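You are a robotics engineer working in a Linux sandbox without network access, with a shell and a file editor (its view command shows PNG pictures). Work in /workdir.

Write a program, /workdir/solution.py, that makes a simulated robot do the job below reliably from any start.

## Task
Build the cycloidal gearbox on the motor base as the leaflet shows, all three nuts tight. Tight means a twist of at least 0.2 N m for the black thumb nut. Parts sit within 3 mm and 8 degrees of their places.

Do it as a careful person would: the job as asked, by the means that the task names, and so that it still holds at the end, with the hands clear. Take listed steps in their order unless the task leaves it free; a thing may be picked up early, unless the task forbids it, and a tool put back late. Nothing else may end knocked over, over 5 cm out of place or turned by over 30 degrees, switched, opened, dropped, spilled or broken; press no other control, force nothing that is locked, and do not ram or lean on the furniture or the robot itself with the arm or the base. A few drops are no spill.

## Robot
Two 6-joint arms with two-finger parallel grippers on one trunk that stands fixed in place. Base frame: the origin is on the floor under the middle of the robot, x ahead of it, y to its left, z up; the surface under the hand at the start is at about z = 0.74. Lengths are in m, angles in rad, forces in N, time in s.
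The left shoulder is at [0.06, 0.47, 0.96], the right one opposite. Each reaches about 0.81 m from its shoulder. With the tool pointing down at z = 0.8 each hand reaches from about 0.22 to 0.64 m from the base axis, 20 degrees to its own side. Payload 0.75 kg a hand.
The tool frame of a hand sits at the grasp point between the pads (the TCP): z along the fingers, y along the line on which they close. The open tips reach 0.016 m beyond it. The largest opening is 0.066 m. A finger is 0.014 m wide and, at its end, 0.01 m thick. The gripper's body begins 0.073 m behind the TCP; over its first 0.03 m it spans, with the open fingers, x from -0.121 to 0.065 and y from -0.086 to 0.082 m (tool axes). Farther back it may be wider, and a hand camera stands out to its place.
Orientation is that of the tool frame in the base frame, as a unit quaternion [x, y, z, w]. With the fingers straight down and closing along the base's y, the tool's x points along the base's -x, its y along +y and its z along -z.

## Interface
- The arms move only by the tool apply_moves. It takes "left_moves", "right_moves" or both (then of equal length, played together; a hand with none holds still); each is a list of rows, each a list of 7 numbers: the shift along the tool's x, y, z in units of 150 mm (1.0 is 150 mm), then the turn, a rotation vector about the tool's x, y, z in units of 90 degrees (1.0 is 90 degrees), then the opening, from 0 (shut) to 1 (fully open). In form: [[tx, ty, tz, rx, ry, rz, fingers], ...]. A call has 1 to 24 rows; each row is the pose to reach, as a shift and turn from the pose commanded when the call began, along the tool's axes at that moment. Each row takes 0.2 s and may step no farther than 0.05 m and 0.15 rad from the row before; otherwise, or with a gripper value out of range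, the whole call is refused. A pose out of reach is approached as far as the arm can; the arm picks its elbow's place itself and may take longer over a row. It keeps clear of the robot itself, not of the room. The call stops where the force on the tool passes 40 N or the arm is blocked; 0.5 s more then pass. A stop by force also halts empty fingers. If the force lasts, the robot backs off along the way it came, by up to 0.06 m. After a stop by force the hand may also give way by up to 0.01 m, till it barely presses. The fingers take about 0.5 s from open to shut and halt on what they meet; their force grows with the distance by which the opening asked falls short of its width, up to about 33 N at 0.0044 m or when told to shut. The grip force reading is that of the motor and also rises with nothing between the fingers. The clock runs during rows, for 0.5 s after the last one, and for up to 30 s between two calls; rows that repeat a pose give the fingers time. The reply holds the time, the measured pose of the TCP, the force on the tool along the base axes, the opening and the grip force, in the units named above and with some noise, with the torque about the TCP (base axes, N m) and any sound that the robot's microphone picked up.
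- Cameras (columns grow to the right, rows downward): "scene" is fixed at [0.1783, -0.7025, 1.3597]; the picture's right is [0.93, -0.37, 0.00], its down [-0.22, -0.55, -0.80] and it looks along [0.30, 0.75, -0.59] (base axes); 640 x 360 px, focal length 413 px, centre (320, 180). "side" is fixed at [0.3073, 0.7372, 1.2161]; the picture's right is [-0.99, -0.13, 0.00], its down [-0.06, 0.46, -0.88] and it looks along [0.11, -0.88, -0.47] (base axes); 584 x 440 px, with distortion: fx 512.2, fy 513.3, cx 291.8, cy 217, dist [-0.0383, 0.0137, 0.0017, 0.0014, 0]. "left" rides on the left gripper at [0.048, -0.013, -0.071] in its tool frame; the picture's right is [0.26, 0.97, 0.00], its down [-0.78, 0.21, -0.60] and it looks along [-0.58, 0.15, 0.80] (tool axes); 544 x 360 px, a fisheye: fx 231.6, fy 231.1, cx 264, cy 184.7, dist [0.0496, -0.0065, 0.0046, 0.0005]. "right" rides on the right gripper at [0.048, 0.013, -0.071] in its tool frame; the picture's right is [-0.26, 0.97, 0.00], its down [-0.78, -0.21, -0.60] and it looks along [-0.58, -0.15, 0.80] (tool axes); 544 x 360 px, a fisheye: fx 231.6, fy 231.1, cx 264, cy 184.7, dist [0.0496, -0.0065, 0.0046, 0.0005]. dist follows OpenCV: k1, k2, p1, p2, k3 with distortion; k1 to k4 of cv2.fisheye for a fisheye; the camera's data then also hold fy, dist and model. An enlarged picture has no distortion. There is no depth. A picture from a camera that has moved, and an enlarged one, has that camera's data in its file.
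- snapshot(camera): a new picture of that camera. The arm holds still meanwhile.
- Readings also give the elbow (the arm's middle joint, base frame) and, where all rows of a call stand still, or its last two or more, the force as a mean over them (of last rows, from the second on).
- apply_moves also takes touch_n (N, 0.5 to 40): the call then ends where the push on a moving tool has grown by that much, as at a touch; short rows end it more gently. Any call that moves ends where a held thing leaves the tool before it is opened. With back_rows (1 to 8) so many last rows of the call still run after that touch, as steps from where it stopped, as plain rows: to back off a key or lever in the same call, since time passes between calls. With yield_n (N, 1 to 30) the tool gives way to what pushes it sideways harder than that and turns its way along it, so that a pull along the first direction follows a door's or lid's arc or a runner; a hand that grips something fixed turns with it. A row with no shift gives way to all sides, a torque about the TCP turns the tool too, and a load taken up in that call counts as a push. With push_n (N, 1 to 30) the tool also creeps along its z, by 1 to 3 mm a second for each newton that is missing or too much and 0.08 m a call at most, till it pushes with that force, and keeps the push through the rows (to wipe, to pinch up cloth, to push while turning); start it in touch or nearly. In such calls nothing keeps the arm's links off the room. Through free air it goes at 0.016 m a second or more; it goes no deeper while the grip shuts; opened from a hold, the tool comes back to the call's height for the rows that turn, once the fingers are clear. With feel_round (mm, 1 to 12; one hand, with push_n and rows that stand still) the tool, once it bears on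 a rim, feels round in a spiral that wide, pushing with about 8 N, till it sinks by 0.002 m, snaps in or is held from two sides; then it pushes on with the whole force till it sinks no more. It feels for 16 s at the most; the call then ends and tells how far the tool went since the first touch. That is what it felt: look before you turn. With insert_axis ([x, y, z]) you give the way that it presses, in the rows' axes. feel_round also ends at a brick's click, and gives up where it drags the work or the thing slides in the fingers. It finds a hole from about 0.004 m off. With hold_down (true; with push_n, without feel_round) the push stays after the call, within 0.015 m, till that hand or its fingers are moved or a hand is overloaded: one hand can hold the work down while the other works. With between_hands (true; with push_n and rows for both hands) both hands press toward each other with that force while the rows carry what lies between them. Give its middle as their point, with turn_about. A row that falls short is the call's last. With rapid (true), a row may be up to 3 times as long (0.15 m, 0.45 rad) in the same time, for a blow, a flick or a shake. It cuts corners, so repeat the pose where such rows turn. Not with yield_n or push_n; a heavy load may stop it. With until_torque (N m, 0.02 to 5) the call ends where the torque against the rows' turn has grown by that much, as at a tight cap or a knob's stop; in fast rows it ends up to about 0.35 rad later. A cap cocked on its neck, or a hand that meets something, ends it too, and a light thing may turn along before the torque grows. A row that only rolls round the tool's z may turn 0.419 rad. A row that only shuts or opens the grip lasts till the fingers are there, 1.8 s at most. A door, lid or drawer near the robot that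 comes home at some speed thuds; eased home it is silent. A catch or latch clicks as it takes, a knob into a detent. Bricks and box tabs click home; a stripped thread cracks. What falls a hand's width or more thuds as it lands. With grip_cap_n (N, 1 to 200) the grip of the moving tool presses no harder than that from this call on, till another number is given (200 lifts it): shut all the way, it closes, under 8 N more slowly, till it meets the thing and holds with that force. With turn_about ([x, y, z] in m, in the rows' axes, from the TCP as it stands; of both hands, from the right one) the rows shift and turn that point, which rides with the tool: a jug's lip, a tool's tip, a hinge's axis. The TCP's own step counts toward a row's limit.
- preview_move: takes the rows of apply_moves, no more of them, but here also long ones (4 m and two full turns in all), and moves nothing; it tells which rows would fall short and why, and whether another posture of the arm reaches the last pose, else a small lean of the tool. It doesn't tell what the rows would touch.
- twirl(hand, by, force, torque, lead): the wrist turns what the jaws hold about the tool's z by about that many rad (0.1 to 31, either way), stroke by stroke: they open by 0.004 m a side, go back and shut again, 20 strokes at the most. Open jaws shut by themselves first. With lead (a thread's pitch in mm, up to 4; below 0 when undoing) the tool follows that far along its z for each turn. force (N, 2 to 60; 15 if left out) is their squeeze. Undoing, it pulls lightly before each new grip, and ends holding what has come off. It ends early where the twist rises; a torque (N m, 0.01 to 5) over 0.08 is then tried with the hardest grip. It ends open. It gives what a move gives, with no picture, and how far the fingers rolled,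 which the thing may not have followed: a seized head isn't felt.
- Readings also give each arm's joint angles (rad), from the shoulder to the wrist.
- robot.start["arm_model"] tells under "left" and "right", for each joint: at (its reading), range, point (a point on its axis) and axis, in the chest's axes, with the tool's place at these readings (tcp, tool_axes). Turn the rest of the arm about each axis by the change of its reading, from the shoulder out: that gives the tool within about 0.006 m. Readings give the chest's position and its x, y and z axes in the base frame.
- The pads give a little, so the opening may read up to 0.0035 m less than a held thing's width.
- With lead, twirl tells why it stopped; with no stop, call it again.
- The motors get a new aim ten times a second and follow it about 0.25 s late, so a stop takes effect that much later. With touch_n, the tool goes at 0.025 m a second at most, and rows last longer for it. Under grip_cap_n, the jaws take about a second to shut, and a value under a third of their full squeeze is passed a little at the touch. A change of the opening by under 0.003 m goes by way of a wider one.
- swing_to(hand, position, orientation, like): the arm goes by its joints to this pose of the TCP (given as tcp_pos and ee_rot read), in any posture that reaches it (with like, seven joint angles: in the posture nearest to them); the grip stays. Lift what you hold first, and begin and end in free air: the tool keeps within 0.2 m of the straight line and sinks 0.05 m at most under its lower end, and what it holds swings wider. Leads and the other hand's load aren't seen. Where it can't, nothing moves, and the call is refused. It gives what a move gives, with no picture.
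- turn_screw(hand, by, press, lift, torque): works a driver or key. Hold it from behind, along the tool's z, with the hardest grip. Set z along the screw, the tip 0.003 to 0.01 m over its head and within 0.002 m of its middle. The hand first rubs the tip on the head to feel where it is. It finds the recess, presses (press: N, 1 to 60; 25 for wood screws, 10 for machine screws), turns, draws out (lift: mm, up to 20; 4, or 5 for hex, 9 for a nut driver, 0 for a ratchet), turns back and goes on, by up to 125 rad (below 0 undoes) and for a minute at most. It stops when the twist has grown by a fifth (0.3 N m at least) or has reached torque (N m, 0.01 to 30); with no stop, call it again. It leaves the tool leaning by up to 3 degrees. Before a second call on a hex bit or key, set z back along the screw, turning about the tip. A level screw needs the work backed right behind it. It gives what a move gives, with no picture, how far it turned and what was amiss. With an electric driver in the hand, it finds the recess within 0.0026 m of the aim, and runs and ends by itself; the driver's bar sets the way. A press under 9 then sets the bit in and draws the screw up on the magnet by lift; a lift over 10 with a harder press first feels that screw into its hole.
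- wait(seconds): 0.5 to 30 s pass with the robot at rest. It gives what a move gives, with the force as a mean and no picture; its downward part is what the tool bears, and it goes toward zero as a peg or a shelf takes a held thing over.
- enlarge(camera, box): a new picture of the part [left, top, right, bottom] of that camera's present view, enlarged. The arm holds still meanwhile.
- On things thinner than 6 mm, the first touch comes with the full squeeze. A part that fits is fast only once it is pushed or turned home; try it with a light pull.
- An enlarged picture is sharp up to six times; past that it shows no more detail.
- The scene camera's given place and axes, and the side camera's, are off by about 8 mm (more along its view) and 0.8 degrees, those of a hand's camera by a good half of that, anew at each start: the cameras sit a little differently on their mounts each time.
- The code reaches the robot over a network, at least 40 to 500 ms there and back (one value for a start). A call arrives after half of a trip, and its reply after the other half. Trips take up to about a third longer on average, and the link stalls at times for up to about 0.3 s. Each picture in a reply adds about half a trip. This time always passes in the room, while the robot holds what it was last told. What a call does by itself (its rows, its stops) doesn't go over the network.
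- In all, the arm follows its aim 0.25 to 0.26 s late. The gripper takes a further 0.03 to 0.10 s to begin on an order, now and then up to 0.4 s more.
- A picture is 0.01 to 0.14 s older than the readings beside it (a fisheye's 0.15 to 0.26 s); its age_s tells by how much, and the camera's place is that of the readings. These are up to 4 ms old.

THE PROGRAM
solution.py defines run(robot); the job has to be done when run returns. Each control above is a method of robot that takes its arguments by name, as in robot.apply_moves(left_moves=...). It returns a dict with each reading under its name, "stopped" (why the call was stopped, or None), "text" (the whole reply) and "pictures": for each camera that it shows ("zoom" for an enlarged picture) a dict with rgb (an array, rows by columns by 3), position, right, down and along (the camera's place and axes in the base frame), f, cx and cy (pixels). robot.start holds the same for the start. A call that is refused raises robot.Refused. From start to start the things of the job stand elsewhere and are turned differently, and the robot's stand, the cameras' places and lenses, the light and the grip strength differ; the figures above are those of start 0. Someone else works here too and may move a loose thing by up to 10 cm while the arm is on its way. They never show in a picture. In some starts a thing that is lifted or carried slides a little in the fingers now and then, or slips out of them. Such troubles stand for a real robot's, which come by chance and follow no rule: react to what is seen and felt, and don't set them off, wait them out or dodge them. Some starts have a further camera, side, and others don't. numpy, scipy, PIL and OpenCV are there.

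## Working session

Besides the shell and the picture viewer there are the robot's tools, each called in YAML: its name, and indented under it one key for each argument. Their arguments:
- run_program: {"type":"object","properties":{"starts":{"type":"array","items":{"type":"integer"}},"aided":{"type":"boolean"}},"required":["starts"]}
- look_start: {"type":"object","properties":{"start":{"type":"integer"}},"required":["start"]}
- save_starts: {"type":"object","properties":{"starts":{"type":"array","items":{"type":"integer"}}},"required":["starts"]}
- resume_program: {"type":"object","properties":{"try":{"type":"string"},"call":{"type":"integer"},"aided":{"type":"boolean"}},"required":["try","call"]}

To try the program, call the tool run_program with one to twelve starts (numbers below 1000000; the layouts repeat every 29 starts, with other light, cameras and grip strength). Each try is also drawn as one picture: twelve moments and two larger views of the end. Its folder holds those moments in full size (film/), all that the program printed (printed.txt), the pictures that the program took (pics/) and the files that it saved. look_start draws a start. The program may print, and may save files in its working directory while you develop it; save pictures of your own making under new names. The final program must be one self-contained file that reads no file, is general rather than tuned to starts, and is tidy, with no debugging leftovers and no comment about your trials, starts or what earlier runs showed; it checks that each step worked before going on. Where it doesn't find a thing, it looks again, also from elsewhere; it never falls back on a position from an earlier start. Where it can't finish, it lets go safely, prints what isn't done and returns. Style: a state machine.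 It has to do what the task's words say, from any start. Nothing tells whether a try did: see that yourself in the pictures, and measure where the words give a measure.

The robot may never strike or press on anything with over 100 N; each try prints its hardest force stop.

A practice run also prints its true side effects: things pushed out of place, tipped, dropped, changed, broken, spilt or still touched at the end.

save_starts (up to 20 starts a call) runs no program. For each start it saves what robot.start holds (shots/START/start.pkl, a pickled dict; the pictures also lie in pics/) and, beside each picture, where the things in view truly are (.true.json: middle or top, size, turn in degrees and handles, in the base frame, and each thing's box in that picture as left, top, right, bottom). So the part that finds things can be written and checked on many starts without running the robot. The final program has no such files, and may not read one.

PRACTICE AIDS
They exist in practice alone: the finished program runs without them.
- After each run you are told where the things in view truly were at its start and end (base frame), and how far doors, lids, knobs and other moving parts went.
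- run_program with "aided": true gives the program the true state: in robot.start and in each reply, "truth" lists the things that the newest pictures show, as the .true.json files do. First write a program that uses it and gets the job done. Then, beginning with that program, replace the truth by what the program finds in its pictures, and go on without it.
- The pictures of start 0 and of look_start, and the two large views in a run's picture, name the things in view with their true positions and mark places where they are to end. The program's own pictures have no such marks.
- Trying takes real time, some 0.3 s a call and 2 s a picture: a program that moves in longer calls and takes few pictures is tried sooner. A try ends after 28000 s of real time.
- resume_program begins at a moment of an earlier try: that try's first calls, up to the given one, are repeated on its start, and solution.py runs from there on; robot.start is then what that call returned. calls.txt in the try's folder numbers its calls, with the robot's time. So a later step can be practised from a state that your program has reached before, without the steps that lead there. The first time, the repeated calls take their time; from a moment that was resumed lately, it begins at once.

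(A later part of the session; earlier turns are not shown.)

```bash
cd /workdir && ls runs | tail -20; cut -c1-260 runs/035_start2/trace.txt | head -120
```

```text
031_start2
031_start4
031_start5
031_start6
031_start7
031_start8
031_start9
032_start0
033_start0
034_start0
035_start0
035_start2
036_start12
036_start19
036_start2
036_start3
037_start0
037_start19
037_start2
037_start3

  0 t0 prepare f0.91/132 b0.85/874 f0.90/127 b0.80/857 b0.79/869 b0.79/885 b0.80/811 b0.79/824 f0.90/137 b0.85/869 f0.91/128 b0.74/893 b0.78/865 b0.77/890 b0.80/829 b0.78/812 
  61 t187 take_stock [('co', 0.578, -0.174), ('di', 0.443, 0.277), ('fl', 0.639, 0.106), ('ca', 0.287, -0.073), ('nu', 0.624, -0.056), ('nu', 0.396, -0.162), ('nu', 0.292, 0.032), ('ro', 0.404, 0.184), ('ro', 0.352, -0.099), ('ro', 0.562, 0.045), ('ro', 0.439,
61 t199 choose plan left tilt 0.18 cost 0.1 
  61 t201 approach cam [ 0.287 -0.073] look 0.88 (1.2,0.3,1.7,-3102.9) plan left tilt 0.20 cost 0.2 look 0.84 (-0.6,-0.4,0.1,-16.4) plan left tilt 0.20 cost 0.2 
  66 t230 take go (-0.6,-0.4,0.3) look 0.87 (0.2,-0.4,0.3,-0.6) go (-0.5,-0.3,-0.0) w16.7 go (-0.4,1.2,-3.1) 
  71 t243 bring hand 0.89 (-0.2,-0.3,0.6,-0.0,-7.4) seat 0.4 
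  74 t257 insert hand 0.83 (-0.1,0.0,0.3,2.0,31.9) base 0.70/541 (-0.5,-0.2,0.4) off (0.9,0.4,60.7,9.0,9.1,-36.3) go (0.6,0.5,-3.9) hand 0.84 (-0.2,0.1,0.2,-1.1,13.5) base 0.70/446 (0.3,0.1,0.5) off (0.2,0.4,30.8,-3.9,-3.5,-11.3) go (-0.2,1.0,-1.6) go (0.4,0.2
  86 t288 inspect base 0.71/483 (-0.2,0.1,0.8) seated 0.77 (-0.0,-0.0,-0.4,7.8) 
87 t290 choose plan left tilt 0.05 cost 0.0 
  87 t296 approach roller [0.517 0.14 ] look 0.67 (1.6,0.7,-1.3,-0.0) plan left tilt 0.05 cost 0.0 
  89 t308 take go (0.8,-0.4,1.3) look 0.75 (0.0,-0.3,0.3,-0.0) go (0.2,-0.6,0.1) w8.8 go (-1.1,0.4,-3.5) 
  94 t318 bring hand 0.89 (0.3,-0.3,-0.5,-1.5,-0.1) seat 0.0 
  96 t325 insert hand 0.88 (0.4,-0.2,-1.3,-4.5,0.0) base 0.73/469 (0.4,0.0,0.5) off (0.4,-1.9,76.4,3.5,-1.9,0.0) go (0.6,-0.3,0.5) hand 0.77 (0.7,-0.0,-1.0,19.9,-0.1) base 0.74/233 (0.2,0.3,0.3) off (-0.5,-0.5,15.5,5.8,20.2,7.2) go (0.2,-0.6,-1.6) go (-0.3,-0.
*** Setback: the roller stops 2 mm short of its seat 
  103 t345 recover 
  106 t352 bring hand 0.89 (-1.5,-0.3,0.1,-25.5,-0.4) seat 0.1 
  108 t358 insert hand 0.85 (-0.5,0.3,1.3,-28.4,0.4) base 0.75/553 (-0.5,-0.1,-0.2) off (0.9,-1.0,74.6,-14.6,-24.1,-1.6) go (-0.1,0.2,-1.7) hand 0.90 (0.3,-0.2,-0.2,18.0,-0.1) base 0.70/250 (0.4,-0.3,0.3) off (-0.9,0.5,12.1,6.8,21.1,0.3) go (-0.3,0.4,-2.8) go 
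  117 t379 inspect base 0.72/424 (-0.2,0.1,0.2) seated 0.76 (0.0,0.0,0.1,-0.0) 
118 t381 choose plan left tilt 0.10 cost 0.0 
  118 t386 approach roller [0.444 0.192] look 0.73 (1.4,-0.9,-0.9,-0.0) plan left tilt 0.10 cost 0.0 
  121 t399 take go (0.4,-0.8,0.9) look 0.79 (-0.6,0.2,1.1,-0.0) go (0.7,-1.2,1.4) w8.9 go (-0.7,1.3,-2.6) 
  126 t409 bring hand 0.88 (-0.1,-0.3,0.2,0.8,0.7) seat 0.1 
  128 t419 insert hand 0.83 (-0.3,0.1,0.9,1.5,-0.7) base 0.71/882 (-0.1,0.1,0.3) off (1.0,-1.2,75.2,1.5,2.9,-1.2) go (0.2,-0.5,-0.5) hand 0.76 (0.7,-0.2,-1.1,20.8,0.7) base 0.71/668 (-0.0,0.1,0.1) off (-0.7,-0.3,14.6,17.5,16.7,1.7) go (-0.7,-0.3,-3.2) go (0.1,
  137 t442 inspect base 0.73/800 (-0.2,0.2,0.5) seated 0.71 (0.2,-0.1,-0.2,-0.0) 
138 t444 choose plan left tilt 0.02 cost 0.0 
  138 t449 approach roller [0.404 0.184] look 0.79 (0.4,-0.9,-0.1,0.0) plan left tilt 0.02 cost 0.0 
  140 t461 take go (-0.0,1.1,0.2) look 0.81 (-0.6,0.2,0.0,-0.0) go (1.2,-1.0,0.8) w8.6 go (-1.7,-0.9,-1.9) 
  145 t470 bring hand 0.90 (-0.2,0.4,-0.6,16.2,-0.0) seat 0.2 
  147 t476 insert hand 0.83 (0.2,0.0,-0.5,-4.1,0.0) base 0.73/808 (0.4,-0.2,-0.1) off (0.6,-0.7,77.7,6.6,-9.0,-1.2) go (-0.2,-1.0,0.3) hand 0.83 (0.1,-0.1,0.2,4.4,-0.1) base 0.72/351 (-0.5,-0.1,0.2) off (0.2,-0.8,13.7,-0.3,-0.1,-5.5) go (-0.3,-0.6,-0.8) go (-0
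  156 t496 inspect base 0.74/501 (-0.1,0.2,0.2) seated 0.73 (0.2,-0.1,-0.4,-0.0) 
157 t498 choose plan left tilt 0.15 cost 0.1 
  157 t502 approach roller [0.453 0.124] look 0.76 (2.4,-1.9,-1.1,0.0) plan left tilt 0.16 cost 0.1 
  159 t510 take go (-0.1,0.3,0.2) look 0.82 (-0.4,0.5,0.8,0.0) go (0.5,-0.2,0.5) w8.8 go (-0.3,2.6,-3.4) 
  164 t518 bring hand 0.87 (0.1,0.2,-0.2,4.9,0.1) seat 0.2 
  166 t524 insert hand 0.89 (-0.4,0.2,1.1,2.1,0.0) base 0.69/1155 (-0.6,0.8,-1.5) off (-0.6,0.1,73.0,9.1,-2.6,-4.6) go (0.6,-0.4,-0.2) hand 0.82 (0.5,-0.3,-1.3,-20.7,-0.2) base 0.71/850 (0.5,-0.9,0.2) off (-0.5,1.1,13.3,-11.6,-5.3,-1.3) go (0.1,1.0,-1.1) go (-
  175 t548 inspect base 0.71/1026 (-0.0,0.1,0.3) seated 0.77 (0.0,-0.1,-0.6,-0.0) 
176 t550 choose plan right tilt 0.20 cost 0.2 
  178 t562 approach roller [ 0.439 -0.214] look 0.85 (1.1,-0.5,-0.3,-0.0) plan right tilt 0.20 cost 0.2 
  180 t570 take go (1.1,0.1,0.9) look 0.86 (-0.3,-0.5,0.2,-0.0) go (1.1,0.5,1.4) w8.7 go (-1.6,-0.6,-2.6) 
  185 t581 bring hand 0.91 (-0.7,0.5,0.3,4.7,1.7) seat 0.3 
  188 t593 insert hand 0.80 (0.1,-0.0,-0.3,-3.2,0.0) base 0.77/1157 (-0.8,-0.5,-0.3) off (1.9,0.2,82.5,9.5,-13.5,-1.2) go (-0.5,-0.6,-2.0) hand 0.83 (-0.1,-0.1,0.5,9.5,-0.4) base 0.77/492 (0.2,0.4,0.5) off (-0.6,-1.0,10.7,-10.6,7.5,-3.4) go (-0.8,-0.4,-2.8) go
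  197 t621 inspect base 0.79/770 (0.1,-0.3,0.7) seated 0.80 (0.1,-0.0,0.0,0.0) 
198 t623 choose plan left tilt 0.32 cost 0.3 
  200 t634 approach roller [ 0.352 -0.099] look 0.75 (1.8,-0.3,0.0,0.0) plan left tilt 0.32 cost 0.3 
  203 t645 take go (-0.2,-0.4,-1.8) look 0.77 (-0.3,0.0,0.4,-0.0) go (0.4,0.2,-0.5) w8.4 go (-0.5,1.0,-4.8) 
  208 t656 bring hand 0.90 (-0.1,0.5,-0.1,-10.5,0.4) seat 0.4 
  210 t663 insert hand 0.91 (-0.2,0.2,0.5,-0.2,0.5) base 0.69/1087 (0.2,0.7,0.4) off (-0.7,-0.4,71.7,8.9,-0.9,4.7) go (-0.3,-0.0,-0.7) hand 0.72 (2.8,0.0,2.1,135.3,0.3) base 0.70/1107 (0.1,-0.1,0.8) off (-1.6,1.9,10.1,120.6,71.4,-1.2) go (-0.5,-0.1,-4.0) go (-
*** Setback: the roller stops 3 mm short of its seat 
  217 t685 recover 
  220 t694 bring hand 0.70 (-9.9,0.2,-1.6,-28.4,-1.0) seat 2.0 
  222 t699 insert hand 0.88 (-2.1,0.2,2.5,-319.2,-3.0) base 0.66/1159 (1.0,1.0,0.8) off (-0.1,-3.0,73.2,-208.5,-248.0,-26.7) go (-4.8,4.8,2.4) hand 0.73 (0.5,-0.1,-0.7,24.2,1.1) base 0.67/1138 (0.5,-0.2,0.8) off (-5.2,5.0,16.9,23.8,6.4,-0.7) go (0.9,-1.4,-1.3)
  231 t724 inspect base 0.66/1215 (0.2,-0.3,0.8) seated 0.73 (0.2,-0.1,-0.5,-0.0) 
232 t726 choose plan left tilt 0.47 cost 1.5 
  232 t727 approach roller [0.562 0.045] look 0.84 (0.1,-1.4,-0.1,-0.0) plan left tilt 0.48 cost 1.5 
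  234 t735 take go (0.1,0.5,-0.5) look 0.85 (-0.1,-0.3,0.2,-0.0) go (-1.2,0.8,-2.7) w8.6 go (-0.8,0.9,-4.7) 
  239 t745 bring hand 0.89 (0.4,-0.6,-0.1,0.3,0.0) seat 0.9 
  241 t753 insert hand 0.90 (0.1,-0.1,-0.5,-16.7,-2.4) base 0.68/1130 (-0.6,0.4,0.9) off (-0.2,-1.1,76.4,-18.9,-12.6,2.8) go (-0.5,-1.5,0.5) hand 0.87 (0.3,-0.1,-0.7,-6.4,0.8) base 0.71/936 (-0.2,-0.2,0.8) off (-0.9,-1.2,14.9,-7.2,-1.3,-8.6) go (0.0,1.3,-0.8) 
  250 t780 inspect base 0.70/1185 (-0.0,0.2,1.2) seated 0.79 (0.1,0.0,-0.2,0.0) 
251 t782 choose plan left tilt 0.15 cost 0.2 
  251 t783 approach disc [0.443 0.277] look 0.86 (-0.9,-1.1,0.6,-9.1) plan left tilt 0.15 cost 0.2 
  253 t790 take go (-0.8,-1.5,-0.1) look 0.87 (-0.2,-0.1,-0.2,-0.2) go (0.7,-0.7,2.0) w22.7 go (-0.9,1.8,-1.9) 
  258 t803 bring hand 0.85 (-0.0,-0.4,-0.0,0.3,-5.1) seat 0.7 
  261 t816 insert hand 0.83 (0.0,0.0,-0.0,1.2,0.0) base 0.68/833 (0.2,-0.4,0.2) off (-0.3,0.1,65.2,4.3,-1.3,-5.6) go (0.6,-1.0,0.2) hand 0.82 (-0.0,-0.0,0.0,-1.4,0.3) base 0.71/769 (-0.0,0.1,0.5) off (0.5,-1.0,30.9,-2.1,6.0,-3.3) go (0.3,0.1,-3.6) go (0.3,-1.1
  273 t862 inspect base 0.71/1249 (-0.0,0.2,0.7) seated 0.84 (0.1,0.2,0.1,4.1) 
274 t864 choose plan left tilt 0.48 cost 0.8 
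  274 t865 approach flange [0.639 0.106] look 0.08 (-6.1,10.2,2.7,403.8) 
*** Setback: the flange is not where it was seen 
  276 t873 recover 
  279 t878 survey 
  310 t956 take_stock [('co', 0.578, -0.172), ('fl', 0.652, 0.162), ('nu', 0.394, -0.162), ('nu', 0.292, 0.034), ('nu', 0.624, -0.056)] 
310 t966 choose plan left tilt 0.42 cost 0.6 
  311 t981 approach flange [0.652 0.162] look 0.79 (-0.4,0.1,0.0,-42.6) plan left tilt 0.42 cost 0.6 
  314 t992 take go (0.1,-0.1,-0.2) look 0.81 (-0.1,-0.3,-0.2,-1.5) go (-1.3,0.3,-2.8) w18.7 go (-1.3,0.9,-6.8) 
  319 t1003 bring hand 0.76 (-0.7,-0.0,0.1,5.3,4.3) seat 0.4 
  321 t1013 insert hand 0.71 (0.2,-0.0,0.1,5.0,2.0) base 0.71/1281 (-0.1,0.5,0.8) off (-1.7,0.7,57.8,10.6,8.5,-3.8) go (-0.5,-0.2,-0.5) hand 0.78 (-0.4,0.1,-0.3,-15.0,-2.1) base 0.72/935 (-0.1,-0.1,0.7) off (-0.3,0.0,24.0,-3.2,-7.2,-0.7) go (-1.3,1.1,-1.8) go 
  332 t1045 inspect base 0.54/1583 (-0.4,-0.1,0.6) seated 0.83 (0.0,0.1,0.2,-0.5) 
333 t1047 choose plan right tilt 0.34 cost 0.3 
  335 t1053 approach cover [ 0.578 -0.172] look 0.62 (-1.8,-1.8,0.2,2041.8) plan right tilt 0.34 cost 0.3 
  338 t1059 take go (-0.3,-0.5,-1.0) look 0.64 (-0.6,0.1,0.1,-4.7) go (-0.8,0.3,-0.3) w35.3 go (-1.6,-0.9,-4.4) 
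  343 t1067 bring hand 0.63 (-1.0,0.9,0.4,-1.5,1.3) seat 0.4 
  345 t1073 insert hand 0.63 (-0.1,0.1,0.3,-0.8,2.1) base 0.65/1372 (-0.3,-0.6,0.7) off (-0.7,0.7,41.2,-2.6,-0.0,-5.1) go (-0.4,-0.1,0.4) hand 0.63 (-0.0,-0.0,-0.3,14.7,-3.1) base 0.66/1283 (0.1,0.2,0.9) off (-0.5,-0.4,34.6,-11.9,13.6,5.0) go (-0.3,-0.7,-4.8) 
  357 t1105 inspect base 0.60/1436 (-0.1,-0.3,0.8) seated 0.68 (0.5,-0.1,0.3,-0.8) 
358 t1107 choose plan left tilt 0.00 cost 0.0 
  360 t1115 approach nut [0.292 0.034] look 0.85 (0.4,-1.6,-0.0,0.0) plan left tilt 0.00 cost 0.0 
  363 t1121 take go (-0.3,-0.2,0.1) look 0.86 (-0.1,0.1,0.5,-0.0) go (0.1,1.0,-0.3) w24.6 go (-0.1,2.2,-3.4) 
  368 t1130 bring hand 0.86 (0.2,0.8,-0.1,8.0,-0.0) seat 0.0 
  370 t1136 insert hand 0.84 (0.0,-0.0,-0.2,-2.4,0.0) base 0.62/803 (0.6,0.3,0.2) off (-1.4,-0.4,26.0,-4.8,-11.1,0.6) go (0.3,0.1,-0.5) hand 0.85 (-0.1,0.0,0.1,-2.0,0.0) base 0.62/805 (0.0,-0.2,0.7) off (0.5,0.2,10.0,-4.4,0.9,-1.7) go (0.5,0.6,0.2) go (-0.8,-0
  379 t1157 inspect base 0.55/1308 (-0.3,0.2,0.4) seated 0.84 (-0.4,-0.0,-0.8,-0.0) 
  380 t1159 screw base 0.56/1300 (0.1,0.1,0.3) seated 0.85 (-0.3,-0.1,0.0,0.0) go (-0.6,-0.7,0.8) w24.9 T0.01/0.01 w34.9 w24.8 T0.03/0.03 w35.0 w25.0 T0.06/0.06 w34.9 w25.1 T0.06/0.06 w34.8 w24.9 T-0.01/-0.01 w34.9 w25.0 T0.08/0.08 w35.1 go (-0.9,0.8,-3.6) bas
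  410 t1254 screw base 0.56/1272 (0.1,0.1,0.2) seated 0.87 (-0.3,-0.1,-0.1,-0.0) go (0.1,-0.9,0.6) w25.3 T0.00/-0.00 w35.2 go (-0.7,0.8,-3.2) base 0.56/1249 (-0.1,0.1,0.4) seated 0.87 (-0.3,-0.1,-0.3,-0.0) 
  420 t1279 screw base 0.56/1292 (-0.0,-0.0,0.1) seated 0.88 (-0.3,-0.1,-0.0,-0.0) 
  422 t1284 tighten go (0.3,0.6,-0.9) go (-0.9,-0.5,-0.9) w24.5 go (-0.4,0.2,1.0) T0.03/0.03 go (-0.4,0.0,0.8) T0.06/0.06 go (-0.5,-0.0,0.8) T0.06/0.06 go (-0.5,-0.0,0.8) T0.07/0.07 w34.6 go (0.2,-0.2,-0.5) w24.7 go (0.4,-0.1,1.4) T0.01/0.01 go (0.3,-0.3,1.3) 
*** Setback: the nut does not get tight 
  474 t1520 recover 
  477 t1523 screw base 0.52/1292 (0.4,0.4,-0.2) seated 0.86 (-0.2,-0.2,-0.1,-0.0) 
  479 t1527 tighten go (0.1,-1.3,1.9) go (0.0,-0.9,-2.0) w24.6 go (0.2,-0.3,0.1) T0.27/0.27 go (0.2,-0.5,0.2) T0.17/0.17 go (0.2,-0.6,0.3) T0.12/0.12 go (-0.0,-0.8,0.3) T0.05/0.05 go (-0.3,-0.7,0.5) T0.22/0.22 go (-0.6,0.1,0.1) T0.13/0.13 go (-0.5,-0.3,-0.2) T
*** Setback: the nut does not get tight 
  555 t1921 recover 
  558 t1925 screw base 0.54/1298 (-0.2,0.0,-0.3) seated 0.87 (-0.3,-0.2,-0.0,-0.0) 
  560 t1931 tighten go (1.0,-0.6,1.1) go (1.1,0.2,0.4) w24.7 go (0.3,-0.3,1.4) T0.11/0.11 go (0.2,-0.8,1.2) T0.20/0.20 go (0.2,-0.9,0.8) T0.05/0.05 go (-0.1,-1.1,0.6) T0.19/0.19 go (-0.2,-1.2,0.4) T0.15/0.15 go (-0.5,-1.4,-0.1) T0.17/0.17 go (-0.8,-0.8,0.0) T0
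*** Setback: the nut does not get tight 
  633 t2369 recover 
  636 t2375 screw base 0.55/1281 (-0.3,0.3,-0.2) seated 0.88 (-0.2,-0.1,-0.4,-0.0) 
  638 t2382 tighten go (1.0,-0.5,1.0) go (0.4,-0.4,-1.2) w24.6 go (0.3,-0.4,0.7) T0.13/0.13 go (0.8,-1.2,-0.1) T0.24/0.24 go (0.1,-1.1,-0.0) T0.17/0.17 go (-0.3,-0.7,0.2) T0.10/0.10 go (-0.4,-0.7,0.2) T0.13/0.13 go (-0.6,-0.8,0.2) T0.22/0.22 go (-0.7,0.3,0.3) 
*** Setback: the fingers do not close on the nut 
  671 t2663 recover w8.0 
  675 t2686 screw base 0.53/1297 (4.7,2.8,0.2) seated 0.88 (-0.3,-0.1,-0.0,-0.0) 
  677 t2692 tighten go (0.4,-0.9,1.0) go (-0.0,0.4,-2.9) w25.0 go (-0.5,-0.0,-0.7) T0.18/0.18 go (-0.2,-0.1,-0.3) T0.13/0.13 go (-0.3,-0.2,-0.0) T0.15/0.15 go (-0.3,-0.3,0.2) T0.21/0.21 go (-0.2,-0.5,0.6) T0.22/0.22 go (-0.3,-0.7,0.4) T0.16/0.16 go (-0.4,-0.8,
736 t3129 choose plan right tilt 0.15 cost 0.1 
  738 t3143 approach nut [ 0.394 -0.162] look 0.84 (-0.4,-0.4,0.2,-0.0) plan right tilt 0.15 cost 0.1 
  740 t3153 take go (-0.7,0.0,-0.2) look 0.86 (0.3,0.2,-0.2,0.0) go (-0.7,-0.4,-0.5) w24.4 go (-0.4,-0.9,-1.8) 
  745 t3163 bring hand 0.86 (0.3,0.4,-0.7,4.4,0.3) seat 0.1 
  747 t3178 insert hand 0.82 (0.0,0.0,-0.0,0.1,0.4) base 0.69/789 (-0.6,-0.3,0.7) off (0.5,0.3,24.4,1.6,0.6,-4.9) go (0.0,-0.2,-0.7) hand 0.83 (0.0,-0.0,0.0,1.0,-0.1) base 0.71/678 (0.1,0.1,0.7) off (-0.2,-0.3,10.4,-2.7,2.4,-3.2) go (-0.2,-0.8,0.6) go (-0.2,-0
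  756 t3226 inspect base 0.61/1330 (0.1,0.2,1.2) seated 0.86 (-0.0,-0.3,-0.4,-0.0) 
  757 t3228 screw base 0.63/1375 (-0.3,-0.0,0.5) seated 0.87 (-0.0,-0.4,0.0,-0.0) go (-0.2,0.2,-0.3) w25.1 T0.04/0.04 w35.2 w25.0 T0.02/0.02 w35.0 w25.3 T0.05/0.05 w35.3 w24.9 T0.05/0.05 w35.2 w25.3 T0.01/0.01 w35.3 w25.2 T0.06/0.06 w35.1 go (-0.4,-0.2,-1.5) b
  787 t3452 screw base 0.63/1349 (-0.0,-0.1,0.3) seated 0.87 (-0.0,-0.3,0.0,-0.0) go (0.1,0.0,0.6) w25.5 T0.03/0.04 w34.5 go (-0.4,-0.4,-2.9) base 0.62/1308 (-0.0,0.0,0.8) seated 0.87 (-0.1,-0.3,-0.4,-0.0) 
  797 t3498 screw base 0.63/1318 (0.1,0.1,0.4) seated 0.87 (-0.0,-0.3,-0.1,-0.0) 
  799 t3504 tighten go (0.0,-0.2,-1.2) go (0.1,0.9,-0.7) w24.9 go (0.6,0.9,1.2) T0.04/0.03 go (0.9,0.6,1.3) T0.05/0.04 go (1.2,0.2,1.1) T0.06/0.03 go (1.5,-0.4,1.1) T0.06/0.03 w34.8 go (0.5,0.8,-0.6) w24.6 go (0.4,0.6,1.2) T0.01/-0.03 go (0.5,0.3,1.2) T0.04/0.
844 t3837 choose plan right tilt 0.56 cost 1.4 
```

View /workdir/start0/pics/000_scene.png

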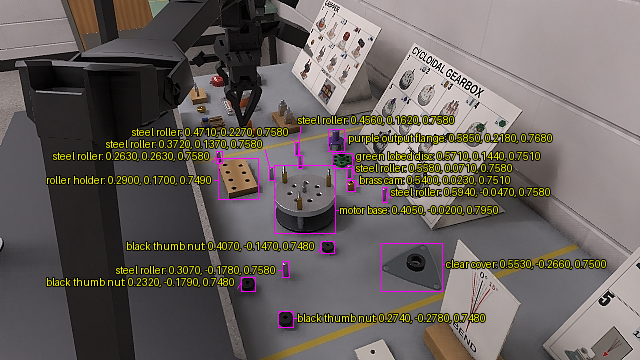

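```bash
cd /workdir && grep -n "insert\|Setback\|set_down\|take_stock" runs/035_start0/trace.txt | cut -c1-700 | head -40
```

```text
3:  62 t184 take_stock [('co', 0.547, -0.252), ('di', 0.565, 0.146), ('fl', 0.582, 0.219), ('ca', 0.535, 0.025), ('nu', 0.405, -0.146), ('nu', 0.271, -0.278), ('nu', 0.229, -0.178), ('ro', 0.257, 0.264), ('ro', 0.303, -0.178), ('ro', 0.367, 0.139), ('ro', 0.59, -0.045), ('ro', 0.451, 0.163)] 
8:  73 t250 insert hand 0.89 (-0.1,0.0,0.3,1.0,11.9) base 0.79/566 (-0.4,1.9,0.4) off (-0.4,-0.8,63.9,-2.6,4.4,-5.9) go (-1.1,-0.2,-5.1) hand 0.87 (-0.0,-0.0,-0.0,-0.6,5.9) base 0.79/417 (0.2,0.2,0.5) off (-1.4,-0.3,29.9,5.1,6.6,-10.3) go (-1.1,2.0,-4.3) go (-1.2,1.0,-2.3) go (-0.8,-0.3,-2.4) go (-0.6,0.2,-1.5) go (0.1,-0.2,-0.2) go (0.2,-0.1,3.1) hand 0.85 (0.1,-0.1,-0.2,2.3,-7.4) base 0.79/297 (0.1,0.3,0.3) off (-0.2,-0.5,0.3,-3.8,4.3,8.8) w22.3 go (-2.2,-1.0,-1.9) 
14:  97 t328 insert hand 0.87 (0.2,-0.1,-0.2,2.0,-0.1) base 0.76/463 (-0.2,-2.1,0.3) off (1.4,3.1,77.5,-5.8,-9.2,-0.0) go (1.5,1.5,-0.0) hand 0.75 (-0.2,-0.0,0.8,7.1,-0.0) base 0.79/325 (-0.0,-0.0,0.6) off (1.7,1.6,12.9,-7.5,-0.8,-4.9) go (0.9,1.0,-1.1) go (1.0,1.2,5.6) hand 0.68 (0.0,0.1,-0.3,-3.1,0.0) base 0.77/309 (0.1,-0.1,0.3) off (0.9,1.8,10.5,12.6,-3.6,-3.6) 
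15:*** Setback: the roller stops 11 mm short of its seat 
18:  108 t354 insert hand 0.88 (0.0,-0.0,-0.3,-2.4,0.0) base 0.78/392 (0.1,-0.1,-0.1) off (1.0,-1.2,74.6,-0.2,-4.8,-3.2) go (-0.2,1.0,0.5) hand 0.76 (-0.3,-0.0,1.3,11.2,-0.0) base 0.77/301 (0.0,0.1,0.2) off (0.1,1.1,12.8,-9.7,-1.7,1.9) go (0.6,0.4,-1.1) go (0.4,-0.1,1.9) go (0.5,0.4,1.5) hand 0.75 (0.1,-0.0,-0.0,4.7,-0.0) base 0.75/311 (0.0,0.1,0.3) off (0.5,0.3,-1.6,-1.6,-1.8,-1.0) w14.6 go (-1.6,-1.5,-2.9) 
24:  130 t415 insert hand 0.89 (0.0,0.1,-0.3,-5.8,0.0) base 0.80/656 (0.4,0.1,0.2) off (-0.1,-1.4,76.0,1.1,-12.1,1.6) go (-0.9,0.1,-1.5) hand 0.78 (1.9,-0.3,0.5,61.2,0.1) base 0.78/247 (0.5,0.2,-0.0) off (-3.0,1.2,12.2,51.4,43.7,1.3) go (-0.6,1.2,-1.6) go (-1.1,0.4,3.1) go (-0.1,0.2,2.5) hand 0.67 (1.4,-0.3,-2.3,-2.4,-1.0) base 0.79/227 (-0.1,0.4,0.1) off (-1.4,0.7,1.6,-11.0,10.5,4.9) w14.5 go (-0.6,0.7,-1.5) 
30:  150 t473 insert hand 0.87 (-0.2,0.1,0.6,9.5,0.0) base 0.76/826 (-0.4,-0.2,0.9) off (-1.2,0.2,72.8,12.9,2.9,-5.4) go (-0.2,0.9,-0.5) hand 0.86 (0.4,-0.2,-1.0,-3.4,-0.2) base 0.79/267 (-0.2,-0.1,0.1) off (-0.4,1.7,15.1,-2.2,5.4,2.8) go (0.3,0.4,-2.0) go (-0.2,0.5,-0.9) go (-0.1,0.0,3.8) hand 0.82 (0.5,-0.3,-1.4,11.0,-0.3) base 0.82/257 (0.1,-0.1,0.0) off (-0.4,0.7,2.1,9.6,0.8,-0.8) 
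31:*** Setback: the roller stops 2 mm short of its seat 
34:  162 t497 insert hand 0.84 (-3.9,0.9,-2.4,-15.5,-1.5) base 0.74/934 (0.3,0.8,0.3) off (1.9,-2.8,72.4,-9.0,-5.8,-1.2) go (0.8,0.0,-1.7) hand 0.83 (-0.4,-0.1,-1.4,-2.6,0.6) base 0.75/575 (0.2,0.3,0.3) off (1.1,-0.6,13.9,3.1,-9.6,-2.1) go (-1.0,-0.3,-0.5) go (-0.4,-0.5,0.7) go (0.8,-1.2,7.1) hand 0.70 (-0.7,-0.6,0.1,-1.3,0.0) base 0.73/558 (0.1,-0.2,0.5) off (1.1,-2.2,4.0,-4.7,-8.8,1.0) 
35:*** Setback: the roller stops 4 mm short of its seat 
38:  174 t522 insert hand 0.71 (0.2,-0.1,-0.6,-30.7,-0.2) base 0.75/788 (-0.8,1.0,0.3) off (0.3,-0.9,68.3,-26.6,-16.7,-28.5) go (-0.8,1.6,-1.7) hand 0.80 (1.7,0.1,-0.8,15.0,0.2) base 0.74/353 (-0.0,0.4,0.3) off (-1.8,3.1,13.2,30.2,15.3,2.0) go (-1.7,1.8,-2.8) go (-0.9,0.7,1.5) go (0.9,-2.0,7.7) hand 0.84 (-0.3,-0.3,0.2,-7.2,-0.1) base 0.74/348 (0.1,-0.0,0.2) off (0.9,-2.8,4.5,-18.6,-9.9,-5.2) 
39:*** Setback: the roller stops 5 mm short of its seat 
42:  186 t566 set_down hand 0.59 (0.0,-0.2,-0.1,-18.2,0.0) go (0.7,-2.1,9.6) w14.7 go (0.9,-0.1,1.9) 
44:  218 t656 take_stock [('co', 0.547, -0.252), ('di', 0.565, 0.145), ('fl', 0.58, 0.219), ('nu', 0.405, -0.146), ('nu', 0.229, -0.178), ('nu', 0.27, -0.276), ('ro', 0.257, 0.264), ('ro', 0.553, 0.073), ('ro', 0.591, -0.045), ('ro', 0.464, 0.229)] 
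49:  233 t734 insert hand 0.86 (0.1,-0.0,-0.7,-4.7,0.2) base 0.76/777 (0.5,0.6,0.7) off (-1.7,0.3,75.0,3.1,-3.3,-1.7) go (-0.4,0.7,0.1) hand 0.82 (0.1,0.0,0.2,6.4,0.1) base 0.82/259 (-0.5,-0.2,0.2) off (0.1,1.1,14.4,7.3,1.0,3.7) go (0.2,1.0,-0.6) go (-0.1,0.2,-1.3) go (-0.2,-0.2,3.6) hand 0.82 (0.5,-0.1,-1.4,15.0,-0.1) base 0.83/245 (0.1,-0.2,0.0) off (-0.2,0.6,2.0,12.7,-3.6,-0.9) 
50:*** Setback: the roller stops 2 mm short of its seat 
53:  245 t768 insert hand 0.83 (-3.1,1.0,-0.6,-58.5,0.2) base 0.75/806 (0.4,0.4,0.8) off (0.9,-2.7,74.1,-50.4,-21.2,-11.2) go (0.4,0.6,-1.2) hand 0.80 (3.1,-0.6,-0.6,43.9,0.1) base 0.80/256 (-0.4,0.1,-0.1) off (-0.7,3.5,14.3,46.7,12.3,0.8) go (-0.2,1.0,-0.9) go (-0.6,1.7,4.6) go (-0.0,-0.2,4.3) hand 0.80 (1.2,0.0,-0.9,24.8,-0.0) base 0.81/250 (0.2,-0.0,0.1) off (-0.5,1.0,1.8,18.8,10.7,1.2) w14.6 go (-0.1,0.2,-1.8) 
59:  267 t833 insert hand 0.86 (-0.2,0.0,0.5,9.1,-0.1) base 0.72/1107 (0.6,0.4,0.9) off (0.8,-0.8,74.4,7.1,-1.0,-0.0) go (0.4,-0.6,-1.7) hand 0.70 (0.5,-0.3,-1.5,-12.6,-1.5) base 0.72/877 (-0.1,0.2,0.7) off (-0.4,-0.2,13.7,-12.2,2.7,1.5) go (0.4,0.7,-1.8) go (-0.2,0.2,4.3) go (-0.3,0.1,4.1) hand 0.74 (1.0,-0.5,-0.3,-7.4,0.5) base 0.73/747 (0.2,-0.2,0.6) off (-1.5,1.1,1.2,-1.8,-4.8,2.2) w14.6 go (0.8,0.3,-0.9) 
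65:  291 t900 insert hand 0.89 (0.6,-0.2,-1.6,6.8,-0.0) base 0.75/768 (-0.1,-0.7,0.7) off (-0.1,-0.2,74.3,12.0,8.0,-0.6) go (-0.3,1.0,-1.3) hand 0.88 (0.4,-0.2,-0.5,2.7,-0.0) base 0.76/323 (-0.1,0.5,-0.1) off (-0.6,0.8,14.0,5.0,4.1,0.2) go (-0.6,0.9,-1.8) go (-0.4,0.5,-0.5) go (-0.0,-0.2,4.9) hand 0.87 (1.5,-0.3,-1.4,23.8,0.1) base 0.80/270 (0.3,-0.3,0.1) off (-1.7,0.8,3.2,15.8,18.5,-0.7) 
66:*** Setback: the roller stops 3 mm short of its seat 
69:  303 t945 set_down hand 0.85 (4.9,0.7,-4.6,308.2,2.0) go (-0.0,-1.1,6.1) w14.5 go (-0.1,1.0,-1.0) 
74:  320 t1003 insert hand 0.83 (-0.1,0.1,-0.1,-4.0,0.0) base 0.72/1032 (-0.9,-0.8,0.4) off (0.9,-0.6,73.1,-1.8,-8.6,1.8) go (-0.4,-0.4,-0.3) hand 0.77 (-0.0,-0.0,0.8,13.6,0.0) base 0.74/634 (0.1,-0.2,0.5) off (-0.5,-0.2,12.8,2.6,14.1,-2.6) go (-0.1,-0.4,-0.5) go (0.3,0.3,2.1) go (0.2,0.4,2.1) hand 0.80 (0.3,-0.1,1.3,40.6,0.0) base 0.76/528 (0.1,0.2,0.6) off (-0.0,0.3,-2.3,1.8,37.0,3.5) w14.5 go (-2.1,-1.0,-1.7) 
80:  340 t1052 insert hand 0.83 (0.2,-0.1,-0.0,-0.8,-1.5) base 0.77/1148 (-0.6,0.2,0.1) off (1.9,-2.2,73.9,-2.1,-11.6,6.5) go (-1.0,-0.2,-1.8) hand 0.85 (-0.1,-0.1,0.7,8.2,-8.3) base 0.77/355 (-0.3,-0.2,-0.3) off (-0.8,0.4,11.9,1.7,-17.4,0.4) go (-1.9,-1.1,-2.0) go (0.5,0.6,3.3) go (-0.2,-0.1,3.0) hand 0.78 (0.5,-0.1,0.2,24.0,4.2) base 0.77/239 (0.4,-0.0,0.5) off (-0.2,-0.2,-1.3,-20.0,-8.2,1.0) w14.3 go (0.0,-0.6,-2.7) 
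83:*** Setback: no roller is found 
86:  381 t1130 take_stock [('co', 0.547, -0.252), ('di', 0.567, 0.146), ('fl', 0.581, 0.22), ('nu', 0.405, -0.146), ('nu', 0.27, -0.278), ('nu', 0.229, -0.179)] 
88:*** Setback: no roller is found 
91:  413 t1202 take_stock [('co', 0.547, -0.252), ('di', 0.567, 0.145), ('fl', 0.584, 0.219), ('nu', 0.405, -0.146), ('nu', 0.227, -0.179), ('nu', 0.27, -0.277)] 
93:*** Setback: no roller is found 
96:  445 t1303 take_stock [('co', 0.547, -0.252), ('di', 0.565, 0.145), ('fl', 0.584, 0.22), ('nu', 0.405, -0.146), ('nu', 0.228, -0.179), ('nu', 0.271, -0.278)] 
98:*** Setback: no roller is found 
101:  480 t1416 take_stock [('co', 0.547, -0.252), ('di', 0.568, 0.145), ('fl', 0.586, 0.218), ('nu', 0.405, -0.146), ('nu', 0.228, -0.179), ('nu', 0.271, -0.278), ('ro', 0.643, -0.179)] 
104:*** Setback: the roller is not where it was seen 
107:  516 t1526 take_stock [('co', 0.547, -0.252), ('di', 0.565, 0.145), ('fl', 0.584, 0.22), ('nu', 0.405, -0.146), ('nu', 0.229, -0.178), ('nu', 0.27, -0.278)] 
109:*** Setback: no roller is found 
112:  547 t1641 take_stock [('co', 0.547, -0.252), ('di', 0.565, 0.145), ('fl', 0.58, 0.22), ('nu', 0.405, -0.146), ('nu', 0.27, -0.278), ('nu', 0.228, -0.179)] 
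114:*** Setback: no roller is found 
117:  579 t1752 take_stock [('co', 0.547, -0.252), ('di', 0.565, 0.146), ('fl', 0.584, 0.22), ('nu', 0.405, -0.146), ('nu', 0.228, -0.179), ('nu', 0.271, -0.278)] 
119:*** Setback: no roller is found 
122:  610 t1867 take_stock [('co', 0.547, -0.252), ('di', 0.565, 0.145), ('fl', 0.584, 0.22), ('nu', 0.405, -0.146), ('nu', 0.229, -0.179), ('nu', 0.271, -0.278), ('ro', 0.197, 0.032)] 
125:*** Setback: the roller is not where it was seen 
```

```bash
cd /workdir && grep -n " insert" runs/035_start2/trace.txt | sed 's/.*off (\([^)]*\)) go \(.*\)off (\([^)]*\))/\1 | \2 | \3/' | cut -c1-400 | head -20; cut -c1-400 runs/037_start3/trace.txt | tail -42
```

```text
0.2,0.4,30.8,-3.9,-3.5,-11.3 | (-0.2,1.0,-1.6) go (0.4,0.2,-1.2) go (0.3,-0.2,0.4) go (-0.3,-0.1,-0.6) go (-0.1,-0.1,-0.9) go (0.4,-0.2,3.2) hand 0.86 (0.5,-0.0,-0.4,14.4,-11.9) base 0.75/313 (-0.0,-0.1,0.5)  | 0.3,0.5,0.5,20.2,4.9,8.6 w22.8 go (0.0,0.5,-3.7) 
-0.5,-0.5,15.5,5.8,20.2,7.2 | (0.2,-0.6,-1.6) go (-0.3,-0.5,0.3) go (0.5,-0.4,4.1) hand 0.78 (0.7,0.0,-1.0,9.1,-0.0) base 0.75/211 (0.2,0.1,0.2)  | -0.3,-0.4,2.3,1.4,7.3,4.3 
-0.9,0.5,12.1,6.8,21.1,0.3 | (-0.3,0.4,-2.8) go (-0.7,0.4,-3.2) go (-0.6,0.4,4.2) hand 0.83 (-0.4,0.1,0.2,-7.3,0.1) base 0.71/237 (-0.1,0.1,0.3)  | -0.2,0.3,0.9,3.1,-7.2,-1.0 w14.8 go (0.1,0.8,-4.0) 
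-0.7,-0.3,14.6,17.5,16.7,1.7 | (-0.7,-0.3,-3.2) go (0.1,-0.2,0.8) go (1.0,-0.7,3.1) hand 0.77 (0.6,0.0,-0.8,10.0,-1.0) base 0.72/561 (0.2,-0.3,0.3)  | 0.3,-0.2,0.6,-5.9,10.0,3.2 w14.8 go (-0.3,0.6,-3.6) 
0.2,-0.8,13.7,-0.3,-0.1,-5.5 | (-0.3,-0.6,-0.8) go (-0.2,-0.1,-0.3) go (0.5,-0.4,3.6) hand 0.83 (0.4,0.2,-0.3,7.3,0.2) base 0.75/295 (0.3,0.0,0.1)  | -0.1,-0.1,1.1,9.5,5.1,1.2 w14.7 go (-0.2,0.4,-3.2) 
-0.5,1.1,13.3,-11.6,-5.3,-1.3 | (0.1,1.0,-1.1) go (-0.0,0.1,-0.5) go (0.4,-0.4,2.9) hand 0.67 (0.7,-0.2,0.6,-10.0,0.6) base 0.71/714 (0.2,-0.1,0.4)  | -0.4,0.1,-1.0,-7.6,-6.2,-0.1 w14.9 go (-0.7,0.4,-4.1) 
-0.6,-1.0,10.7,-10.6,7.5,-3.4 | (-0.8,-0.4,-2.8) go (-0.2,-0.4,-1.4) go (-0.2,-0.3,2.6) hand 0.81 (-0.2,0.1,0.0,-9.8,0.3) base 0.76/412 (0.0,0.1,0.6)  | -0.3,-0.2,-0.4,7.0,-2.8,-0.2 w14.8 go (-0.7,-0.8,-3.1) 
-1.6,1.9,10.1,120.6,71.4,-1.2 | (-0.5,-0.1,-4.0) go (-0.2,-0.2,-0.2) go (0.4,-0.8,4.2) hand 0.82 (0.8,-0.1,-0.4,-8.3,-0.8) base 0.73/972 (-0.4,0.2,-1.1)  | 0.4,-0.4,3.3,-13.4,-8.5,-2.9 
-5.2,5.0,16.9,23.8,6.4,-0.7 | (0.9,-1.4,-1.3) go (0.7,-0.2,-2.3) go (0.8,-0.2,2.4) hand 0.91 (0.9,-0.2,-0.1,-3.8,-0.6) base 0.69/1059 (0.2,0.1,0.7)  | -0.1,0.0,-0.5,-9.7,-3.4,-3.0 w14.9 go (-1.6,1.7,-1.2) 
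-0.9,-1.2,14.9,-7.2,-1.3,-8.6 | (0.0,1.3,-0.8) go (-0.5,0.3,-0.3) go (0.9,-1.0,3.4) hand 0.78 (-15.2,-0.2,9.9,-329.9,2.4) base 0.73/822 (0.2,0.0,0.9)  | 12.2,-15.2,-1.9,-254.8,-217.1,-3.2 w14.8 go (0.5,0.6,-3.6) 
0.5,-1.0,30.9,-2.1,6.0,-3.3 | (0.3,0.1,-3.6) go (0.3,-1.1,2.3) go (0.6,-0.3,-0.3) go (0.6,-0.2,0.1) go (0.5,-0.4,0.3) go (0.7,-0.6,4.1) hand 0.81 (0.7,0.1,-0.2,35.0,-3.5) base 0.74/668 (0.0,-0.2,0.8)  | 0.4,0.2,0.9,32.0,12.0,4.3 w28.8 go (-0.1,0.7,-2.8) 
-0.3,0.0,24.0,-3.2,-7.2,-0.7 | (-1.3,1.1,-1.8) go (0.3,0.4,-0.2) go (-1.6,-0.7,-0.5) go (0.4,0.4,0.1) go (0.6,-0.4,3.2) hand 0.78 (0.5,-0.1,-0.1,12.7,2.0) base 0.73/828 (0.4,-0.1,0.6)  | -0.2,0.1,0.2,6.7,9.9,-5.9 w24.9 go (-1.4,-0.2,-3.2) 
-0.5,-0.4,34.6,-11.9,13.6,5.0 | (-0.3,-0.7,-4.8) go (-0.2,-0.2,-0.8) go (-0.2,0.5,-2.0) go (-0.0,-0.0,-2.0) go (-0.5,-0.5,-1.4) go (0.4,0.4,3.1) hand 0.66 (0.2,-0.0,-0.2,17.3,1.3) base 0.65/1091 (-0.1,0.3,0.7)  | 0.5,0.0,0.4,-10.6,4.5,2.1 w41.1 go (-0.2,-0.4,-2.4) 
0.5,0.2,10.0,-4.4,0.9,-1.7 | (0.5,0.6,0.2) go (-0.8,-0.4,0.3) go (-0.0,-0.1,2.1) hand 0.81 (0.2,-0.0,-0.0,2.7,-0.0) base 0.63/772 (0.0,-0.0,0.4)  | -0.1,0.1,-0.6,-2.5,4.4,-1.8 w30.4 go (0.6,1.8,-3.0) 
-0.2,-0.3,10.4,-2.7,2.4,-3.2 | (-0.2,-0.8,0.6) go (-0.2,-0.0,-0.4) go (0.1,-0.3,2.7) hand 0.84 (-0.0,0.0,0.1,-4.5,0.3) base 0.69/630 (0.1,-0.1,0.5)  | -0.1,-0.3,-0.3,1.7,1.6,-1.8 w30.5 go (0.1,-0.3,-2.4) 
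-0.4,0.5,10.1,-5.6,1.9,5.0 | (0.4,-0.6,-2.1) go (-0.0,0.0,-2.6) go (-0.0,-0.1,3.4) hand 0.85 (-0.0,0.0,-0.1,-9.4,-0.7) base 0.62/1484 (0.2,0.1,0.9)  | -0.3,-0.5,0.4,3.6,-3.1,0.8 w31.4 go (0.1,0.6,-3.5) 

  0 t0 prepare f0.91/126 b0.87/854 f0.91/127 b0.79/864 b0.79/864 b0.80/878 b0.81/859 b0.79/835 f0.91/127 b0.85/864 f0.91/127 b0.76/855 b0.77/860 b0.79/892 b0.80/861 b0.78/833 
  64 t236 take_stock [('co', 0.673, -0.206), ('nu', 0.343, -0.052), ('nu', 0.564, -0.128), ('nu', 0.517, -0.18)] 
64 t246 choose plan right tilt 0.44 cost 1.1 
  66 t266 approach cover [ 0.673 -0.206] look 0.67 (-1.1,-1.4,1.3,2033.6) plan right tilt 0.43 cost 1.0 
  69 t279 take go (-1.1,-0.2,-1.7) look 0.66 (-0.2,-0.2,-0.7,1.5) go (0.3,0.2,-0.5) w35.2 go (-0.7,0.1,-3.0) 
  74 t296 bring hand 0.62 (-0.9,-0.5,0.6,-8.3,6.6) seat 0.5 
  76 t310 insert hand 0.66 (0.1,0.1,-0.1,0.6,-0.6) base 0.77/574 (-0.8,-0.1,0.5) off (0.2,-0.7,43.4,-5.8,-2.8,5.0) go (-0.4,-1.1,-2.6) hand 0.63 (-0.1,-0.1,-0.1,17.8,0.7) base 0.76/552 (0.0,-0.2,0.6) off (-0.3,-1.1,31.4,-25.2,3.8,5.7) go (-0.4,-0.1,-3.8) go (-0.7,-0.1,-2.4) go (-0.4,-0.7,-1.6) go (-0.5,-0.7,-1.2) go (-0.8,-0.4,-1.7) go (0.0,0.6,3.0) hand 0.62 (0.2,0.0,-0.0,14.1,7.3) base 0.76/432 
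  88 t349 inspect base 0.67/512 (-0.0,-0.3,0.4) seated 0.68 (0.1,0.3,0.4,-2.4) 
89 t351 choose plan right tilt 0.01 cost 0.0 
  89 t356 approach nut [ 0.517 -0.18 ] look 0.85 (0.2,-1.6,-0.6,-0.0) plan right tilt 0.01 cost 0.0 
  92 t370 take go (-0.1,0.5,-0.5) look 0.86 (0.1,0.2,-0.3,-0.0) go (-0.9,-0.8,-1.7) w24.7 go (-0.7,-0.9,-1.9) 
  97 t383 bring hand 0.85 (-0.3,-0.6,0.2,5.7,-0.0) seat 0.0 
  99 t392 insert hand 0.85 (-0.0,-0.0,0.0,-0.5,0.0) base 0.70/707 (0.6,0.4,-0.1) off (-1.1,-0.5,24.7,5.9,1.5,-1.2) go (0.2,0.2,-1.3) hand 0.85 (0.0,0.0,-0.0,0.6,0.0) base 0.70/645 (0.2,0.0,-0.2) off (0.0,0.2,9.8,3.1,5.0,-0.1) go (0.5,-0.8,-1.3) go (0.3,-0.2,-0.5) go (0.1,-0.3,2.0) hand 0.86 (0.2,0.0,-0.1,1.2,0.0) base 0.69/577 (-0.0,-0.0,-0.2) off (0.0,-0.8,-1.3,3.8,-1.9,2.9) w30.6 go (-1.3,-0.4,-
  108 t420 inspect base 0.65/859 (0.0,0.0,0.5) seated 0.87 (-0.1,-0.6,-0.9,-0.0) 
SCREW 109 base 0.64/849 (-0.2,-0.1,-0.1) seated 0.86 (-0.0,-0.5,0.2,-0.0) go (1.4,0.0,-0.5) (1.7,0.3,-0.2) w24.8 T-0.04/-0.04 w35.0 (0.8,-0.2,-1.0) w25.0 T-0.01/-0.01 w35.1 (1.2,0.2,-0.5) w25.2 T-0.04/-0.04 w34.9 (1.9,1.2,-0.5) w24.8 T-0.01/-0.01 w34.9 (1.3,0.9,-1.5) w25.0 T-0.01/-0.01 w34.8 (1.1,0.9,-1.1) w25.0 T0.00/0.00 w35.0 (1.1,0.1,-1.5) w25.2 T0.03/0.03 w34.9 go (0.1,0.1,-0.8) base 0.64/817
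after long -106.0 (33.7) t 562 go (0.2,0.3,-0.3) w24.8 
F 20.9 RAMP w34.8 go (-1.0,-1.1,-1.5) w24.6 -0.433 0.09 -11.0 | -0.394 0.12 -9.0 | -0.364 0.12 -8.0 | -0.324 0.09 -5.0 | -0.295 0.05 -4.0 | -0.255 0.11 -1.0 | -0.225 0.10 0.0 | -0.188 0.15 2.0 | -0.152 0.13 4.0 | -0.124 0.18 6.0 | -0.091 0.13 7.0 | -0.054 0.19 8.0 | -0.022 0.18 9.0 | 0.010 0.21 11.0 | 0.047 0.21 12.0 | 0.084 0.24 13.0 | 0.117 0.24 15.0 | 0.154 0.22 15.0 | 0.192 0.22 15.0 | 0.225 0
 w34.7 go (0.9,-0.0,-0.9) w24.7 L 13.0 L -11.0 from -11.0 [([0.468, -0.02], -90.0)] 
 w34.5 go (0.5,-1.4,-2.7) w25.2 
TEST normal {} T0.10 past 16.0 real 17 w34.9 go (-0.6,-0.6,-2.1) base 0.62/738 (0.3,-0.4,-0.1) seated 0.86 (0.1,-0.3,0.1,-0.0) go (-0.3,-0.9,-0.3) w24.8 L 13.0 L -13.0 from -13.0 [([0.468, -0.02], -90.0)] 
 w34.7 go (-0.5,-0.5,-2.7) w25.0 
TEST quick {} T0.21 past 18.0 real 15 w34.7 go (0.5,0.3,1.1) base 0.58/727 (0.0,-0.3,-0.5) seated 0.85 (0.1,-0.3,0.1,-0.0) go (0.2,-0.3,-2.4) w24.7 L 17.0 L 7.0 L -19.0 w35.0 go (-0.7,-0.3,-1.0) w24.8 from -13.0 [([0.468, -0.02], -90.0)] 
 w35.0 go (1.3,0.3,0.8) w25.1 
TEST deep {'dz': -0.002} T0.25 past 21.0 real 21 w35.0 go (-0.7,0.5,-0.7) base 0.63/734 (-0.6,-0.9,-0.1) seated 0.85 (0.0,-0.4,0.1,-0.0) go (0.9,0.0,-0.4) w25.1 L 20.0 L 19.0 L 18.0 w34.5 go (0.3,-0.5,-0.6) w25.1 L 18.0 L 8.0 L -19.0 w34.6 go (0.3,0.1,-0.7) w24.9 from -12.0 [([0.467, -0.021], -90.0)] 
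 w35.4 go (-0.3,-1.6,-1.5) w25.1 
TEST high {'dz': 0.005} T0.05 past 14.0 real 19 w35.0 go (-0.2,-0.8,-0.5) base 0.63/757 (0.2,0.1,-0.2) seated 0.87 (0.1,-0.3,0.2,-0.0) go (-0.2,-0.7,0.3) w25.0 L -11.0 from -11.0 [([0.467, -0.021], -90.0)] 
 w34.5 go (-0.0,0.8,-0.9) w25.3 
TEST back {'dx': -0.0035} T0.10 past 16.0 real 17 w35.1 go (-1.3,-1.2,-1.0) base 0.61/732 (-0.3,-0.2,-0.4) seated 0.85 (0.1,-0.4,0.3,-0.0) go (-0.8,0.9,-0.6) w25.0 L -9.0 from -9.0 [([0.467, -0.021], -90.0)] 
 w35.1 go (0.1,0.2,-0.0) w23.7 TROUBLE front stopped in row 7 (right hand): the held thing left the tool; the commanded pose is now the measured one w7.8 base 0.62/819 (-3.1,-6.5,0.3) seated 0.87 (0.2,-0.4,-0.6,-0.0) w35.0 go (-0.0,0.0,-0.8) base 0.63/923 (0.1,-0.0,0.4) seated 0.88 (0.1,-0.5,-0.1,0.0) go (-0.9,0.3,-0.7) w24.6 L -23.0 w34.4 go (-0.8,0.2,-0.1) w25.1 from -13.0 [([0.464, -0.029], -94
 w35.0 go (0.2,-0.7,-2.0) w24.9 
TEST tilt {'tilt': 0.35} T0.14 past 17.0 real 20 w35.1 go (0.1,-0.5,-1.2) base 0.61/772 (-0.0,-0.7,0.0) seated 0.88 (-0.2,0.1,1.1,-0.0) go (-1.1,-0.8,-2.7) w25.1 L 9.0 L -17.0 w34.3 go (-1.0,-1.4,-4.2) w24.6 from -13.0 [([0.464, -0.029], -94.0)] 
 w34.9 go (1.0,-0.4,-0.5) w50.1 
TEST snap {} T0.22 past 18.0 real 11 w34.8 go (0.0,-0.1,-2.5) base 0.64/823 (-0.2,-0.1,-0.6) seated 0.87 (0.1,-0.4,1.2,-0.0) go (0.0,-0.0,-1.6) w24.9 L 17.0 L 3.0 L -23.0 w34.8 go (0.9,-1.2,-1.3) w25.1 from -12.0 [([0.464, -0.03], -94.0)] 
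 w34.7 go (-0.8,0.1,0.5) w25.1 
TEST slow {} T0.18 past 17.0 real 42 w35.1 go (0.5,0.8,-1.1) w24.7 
TEST slow {} T0.17 past 20.0 real 51 [([0.464, -0.03], -94.0)] w35.0 go (-0.9,0.6,-0.0) 
*** calls 424 real 1374 s 
```

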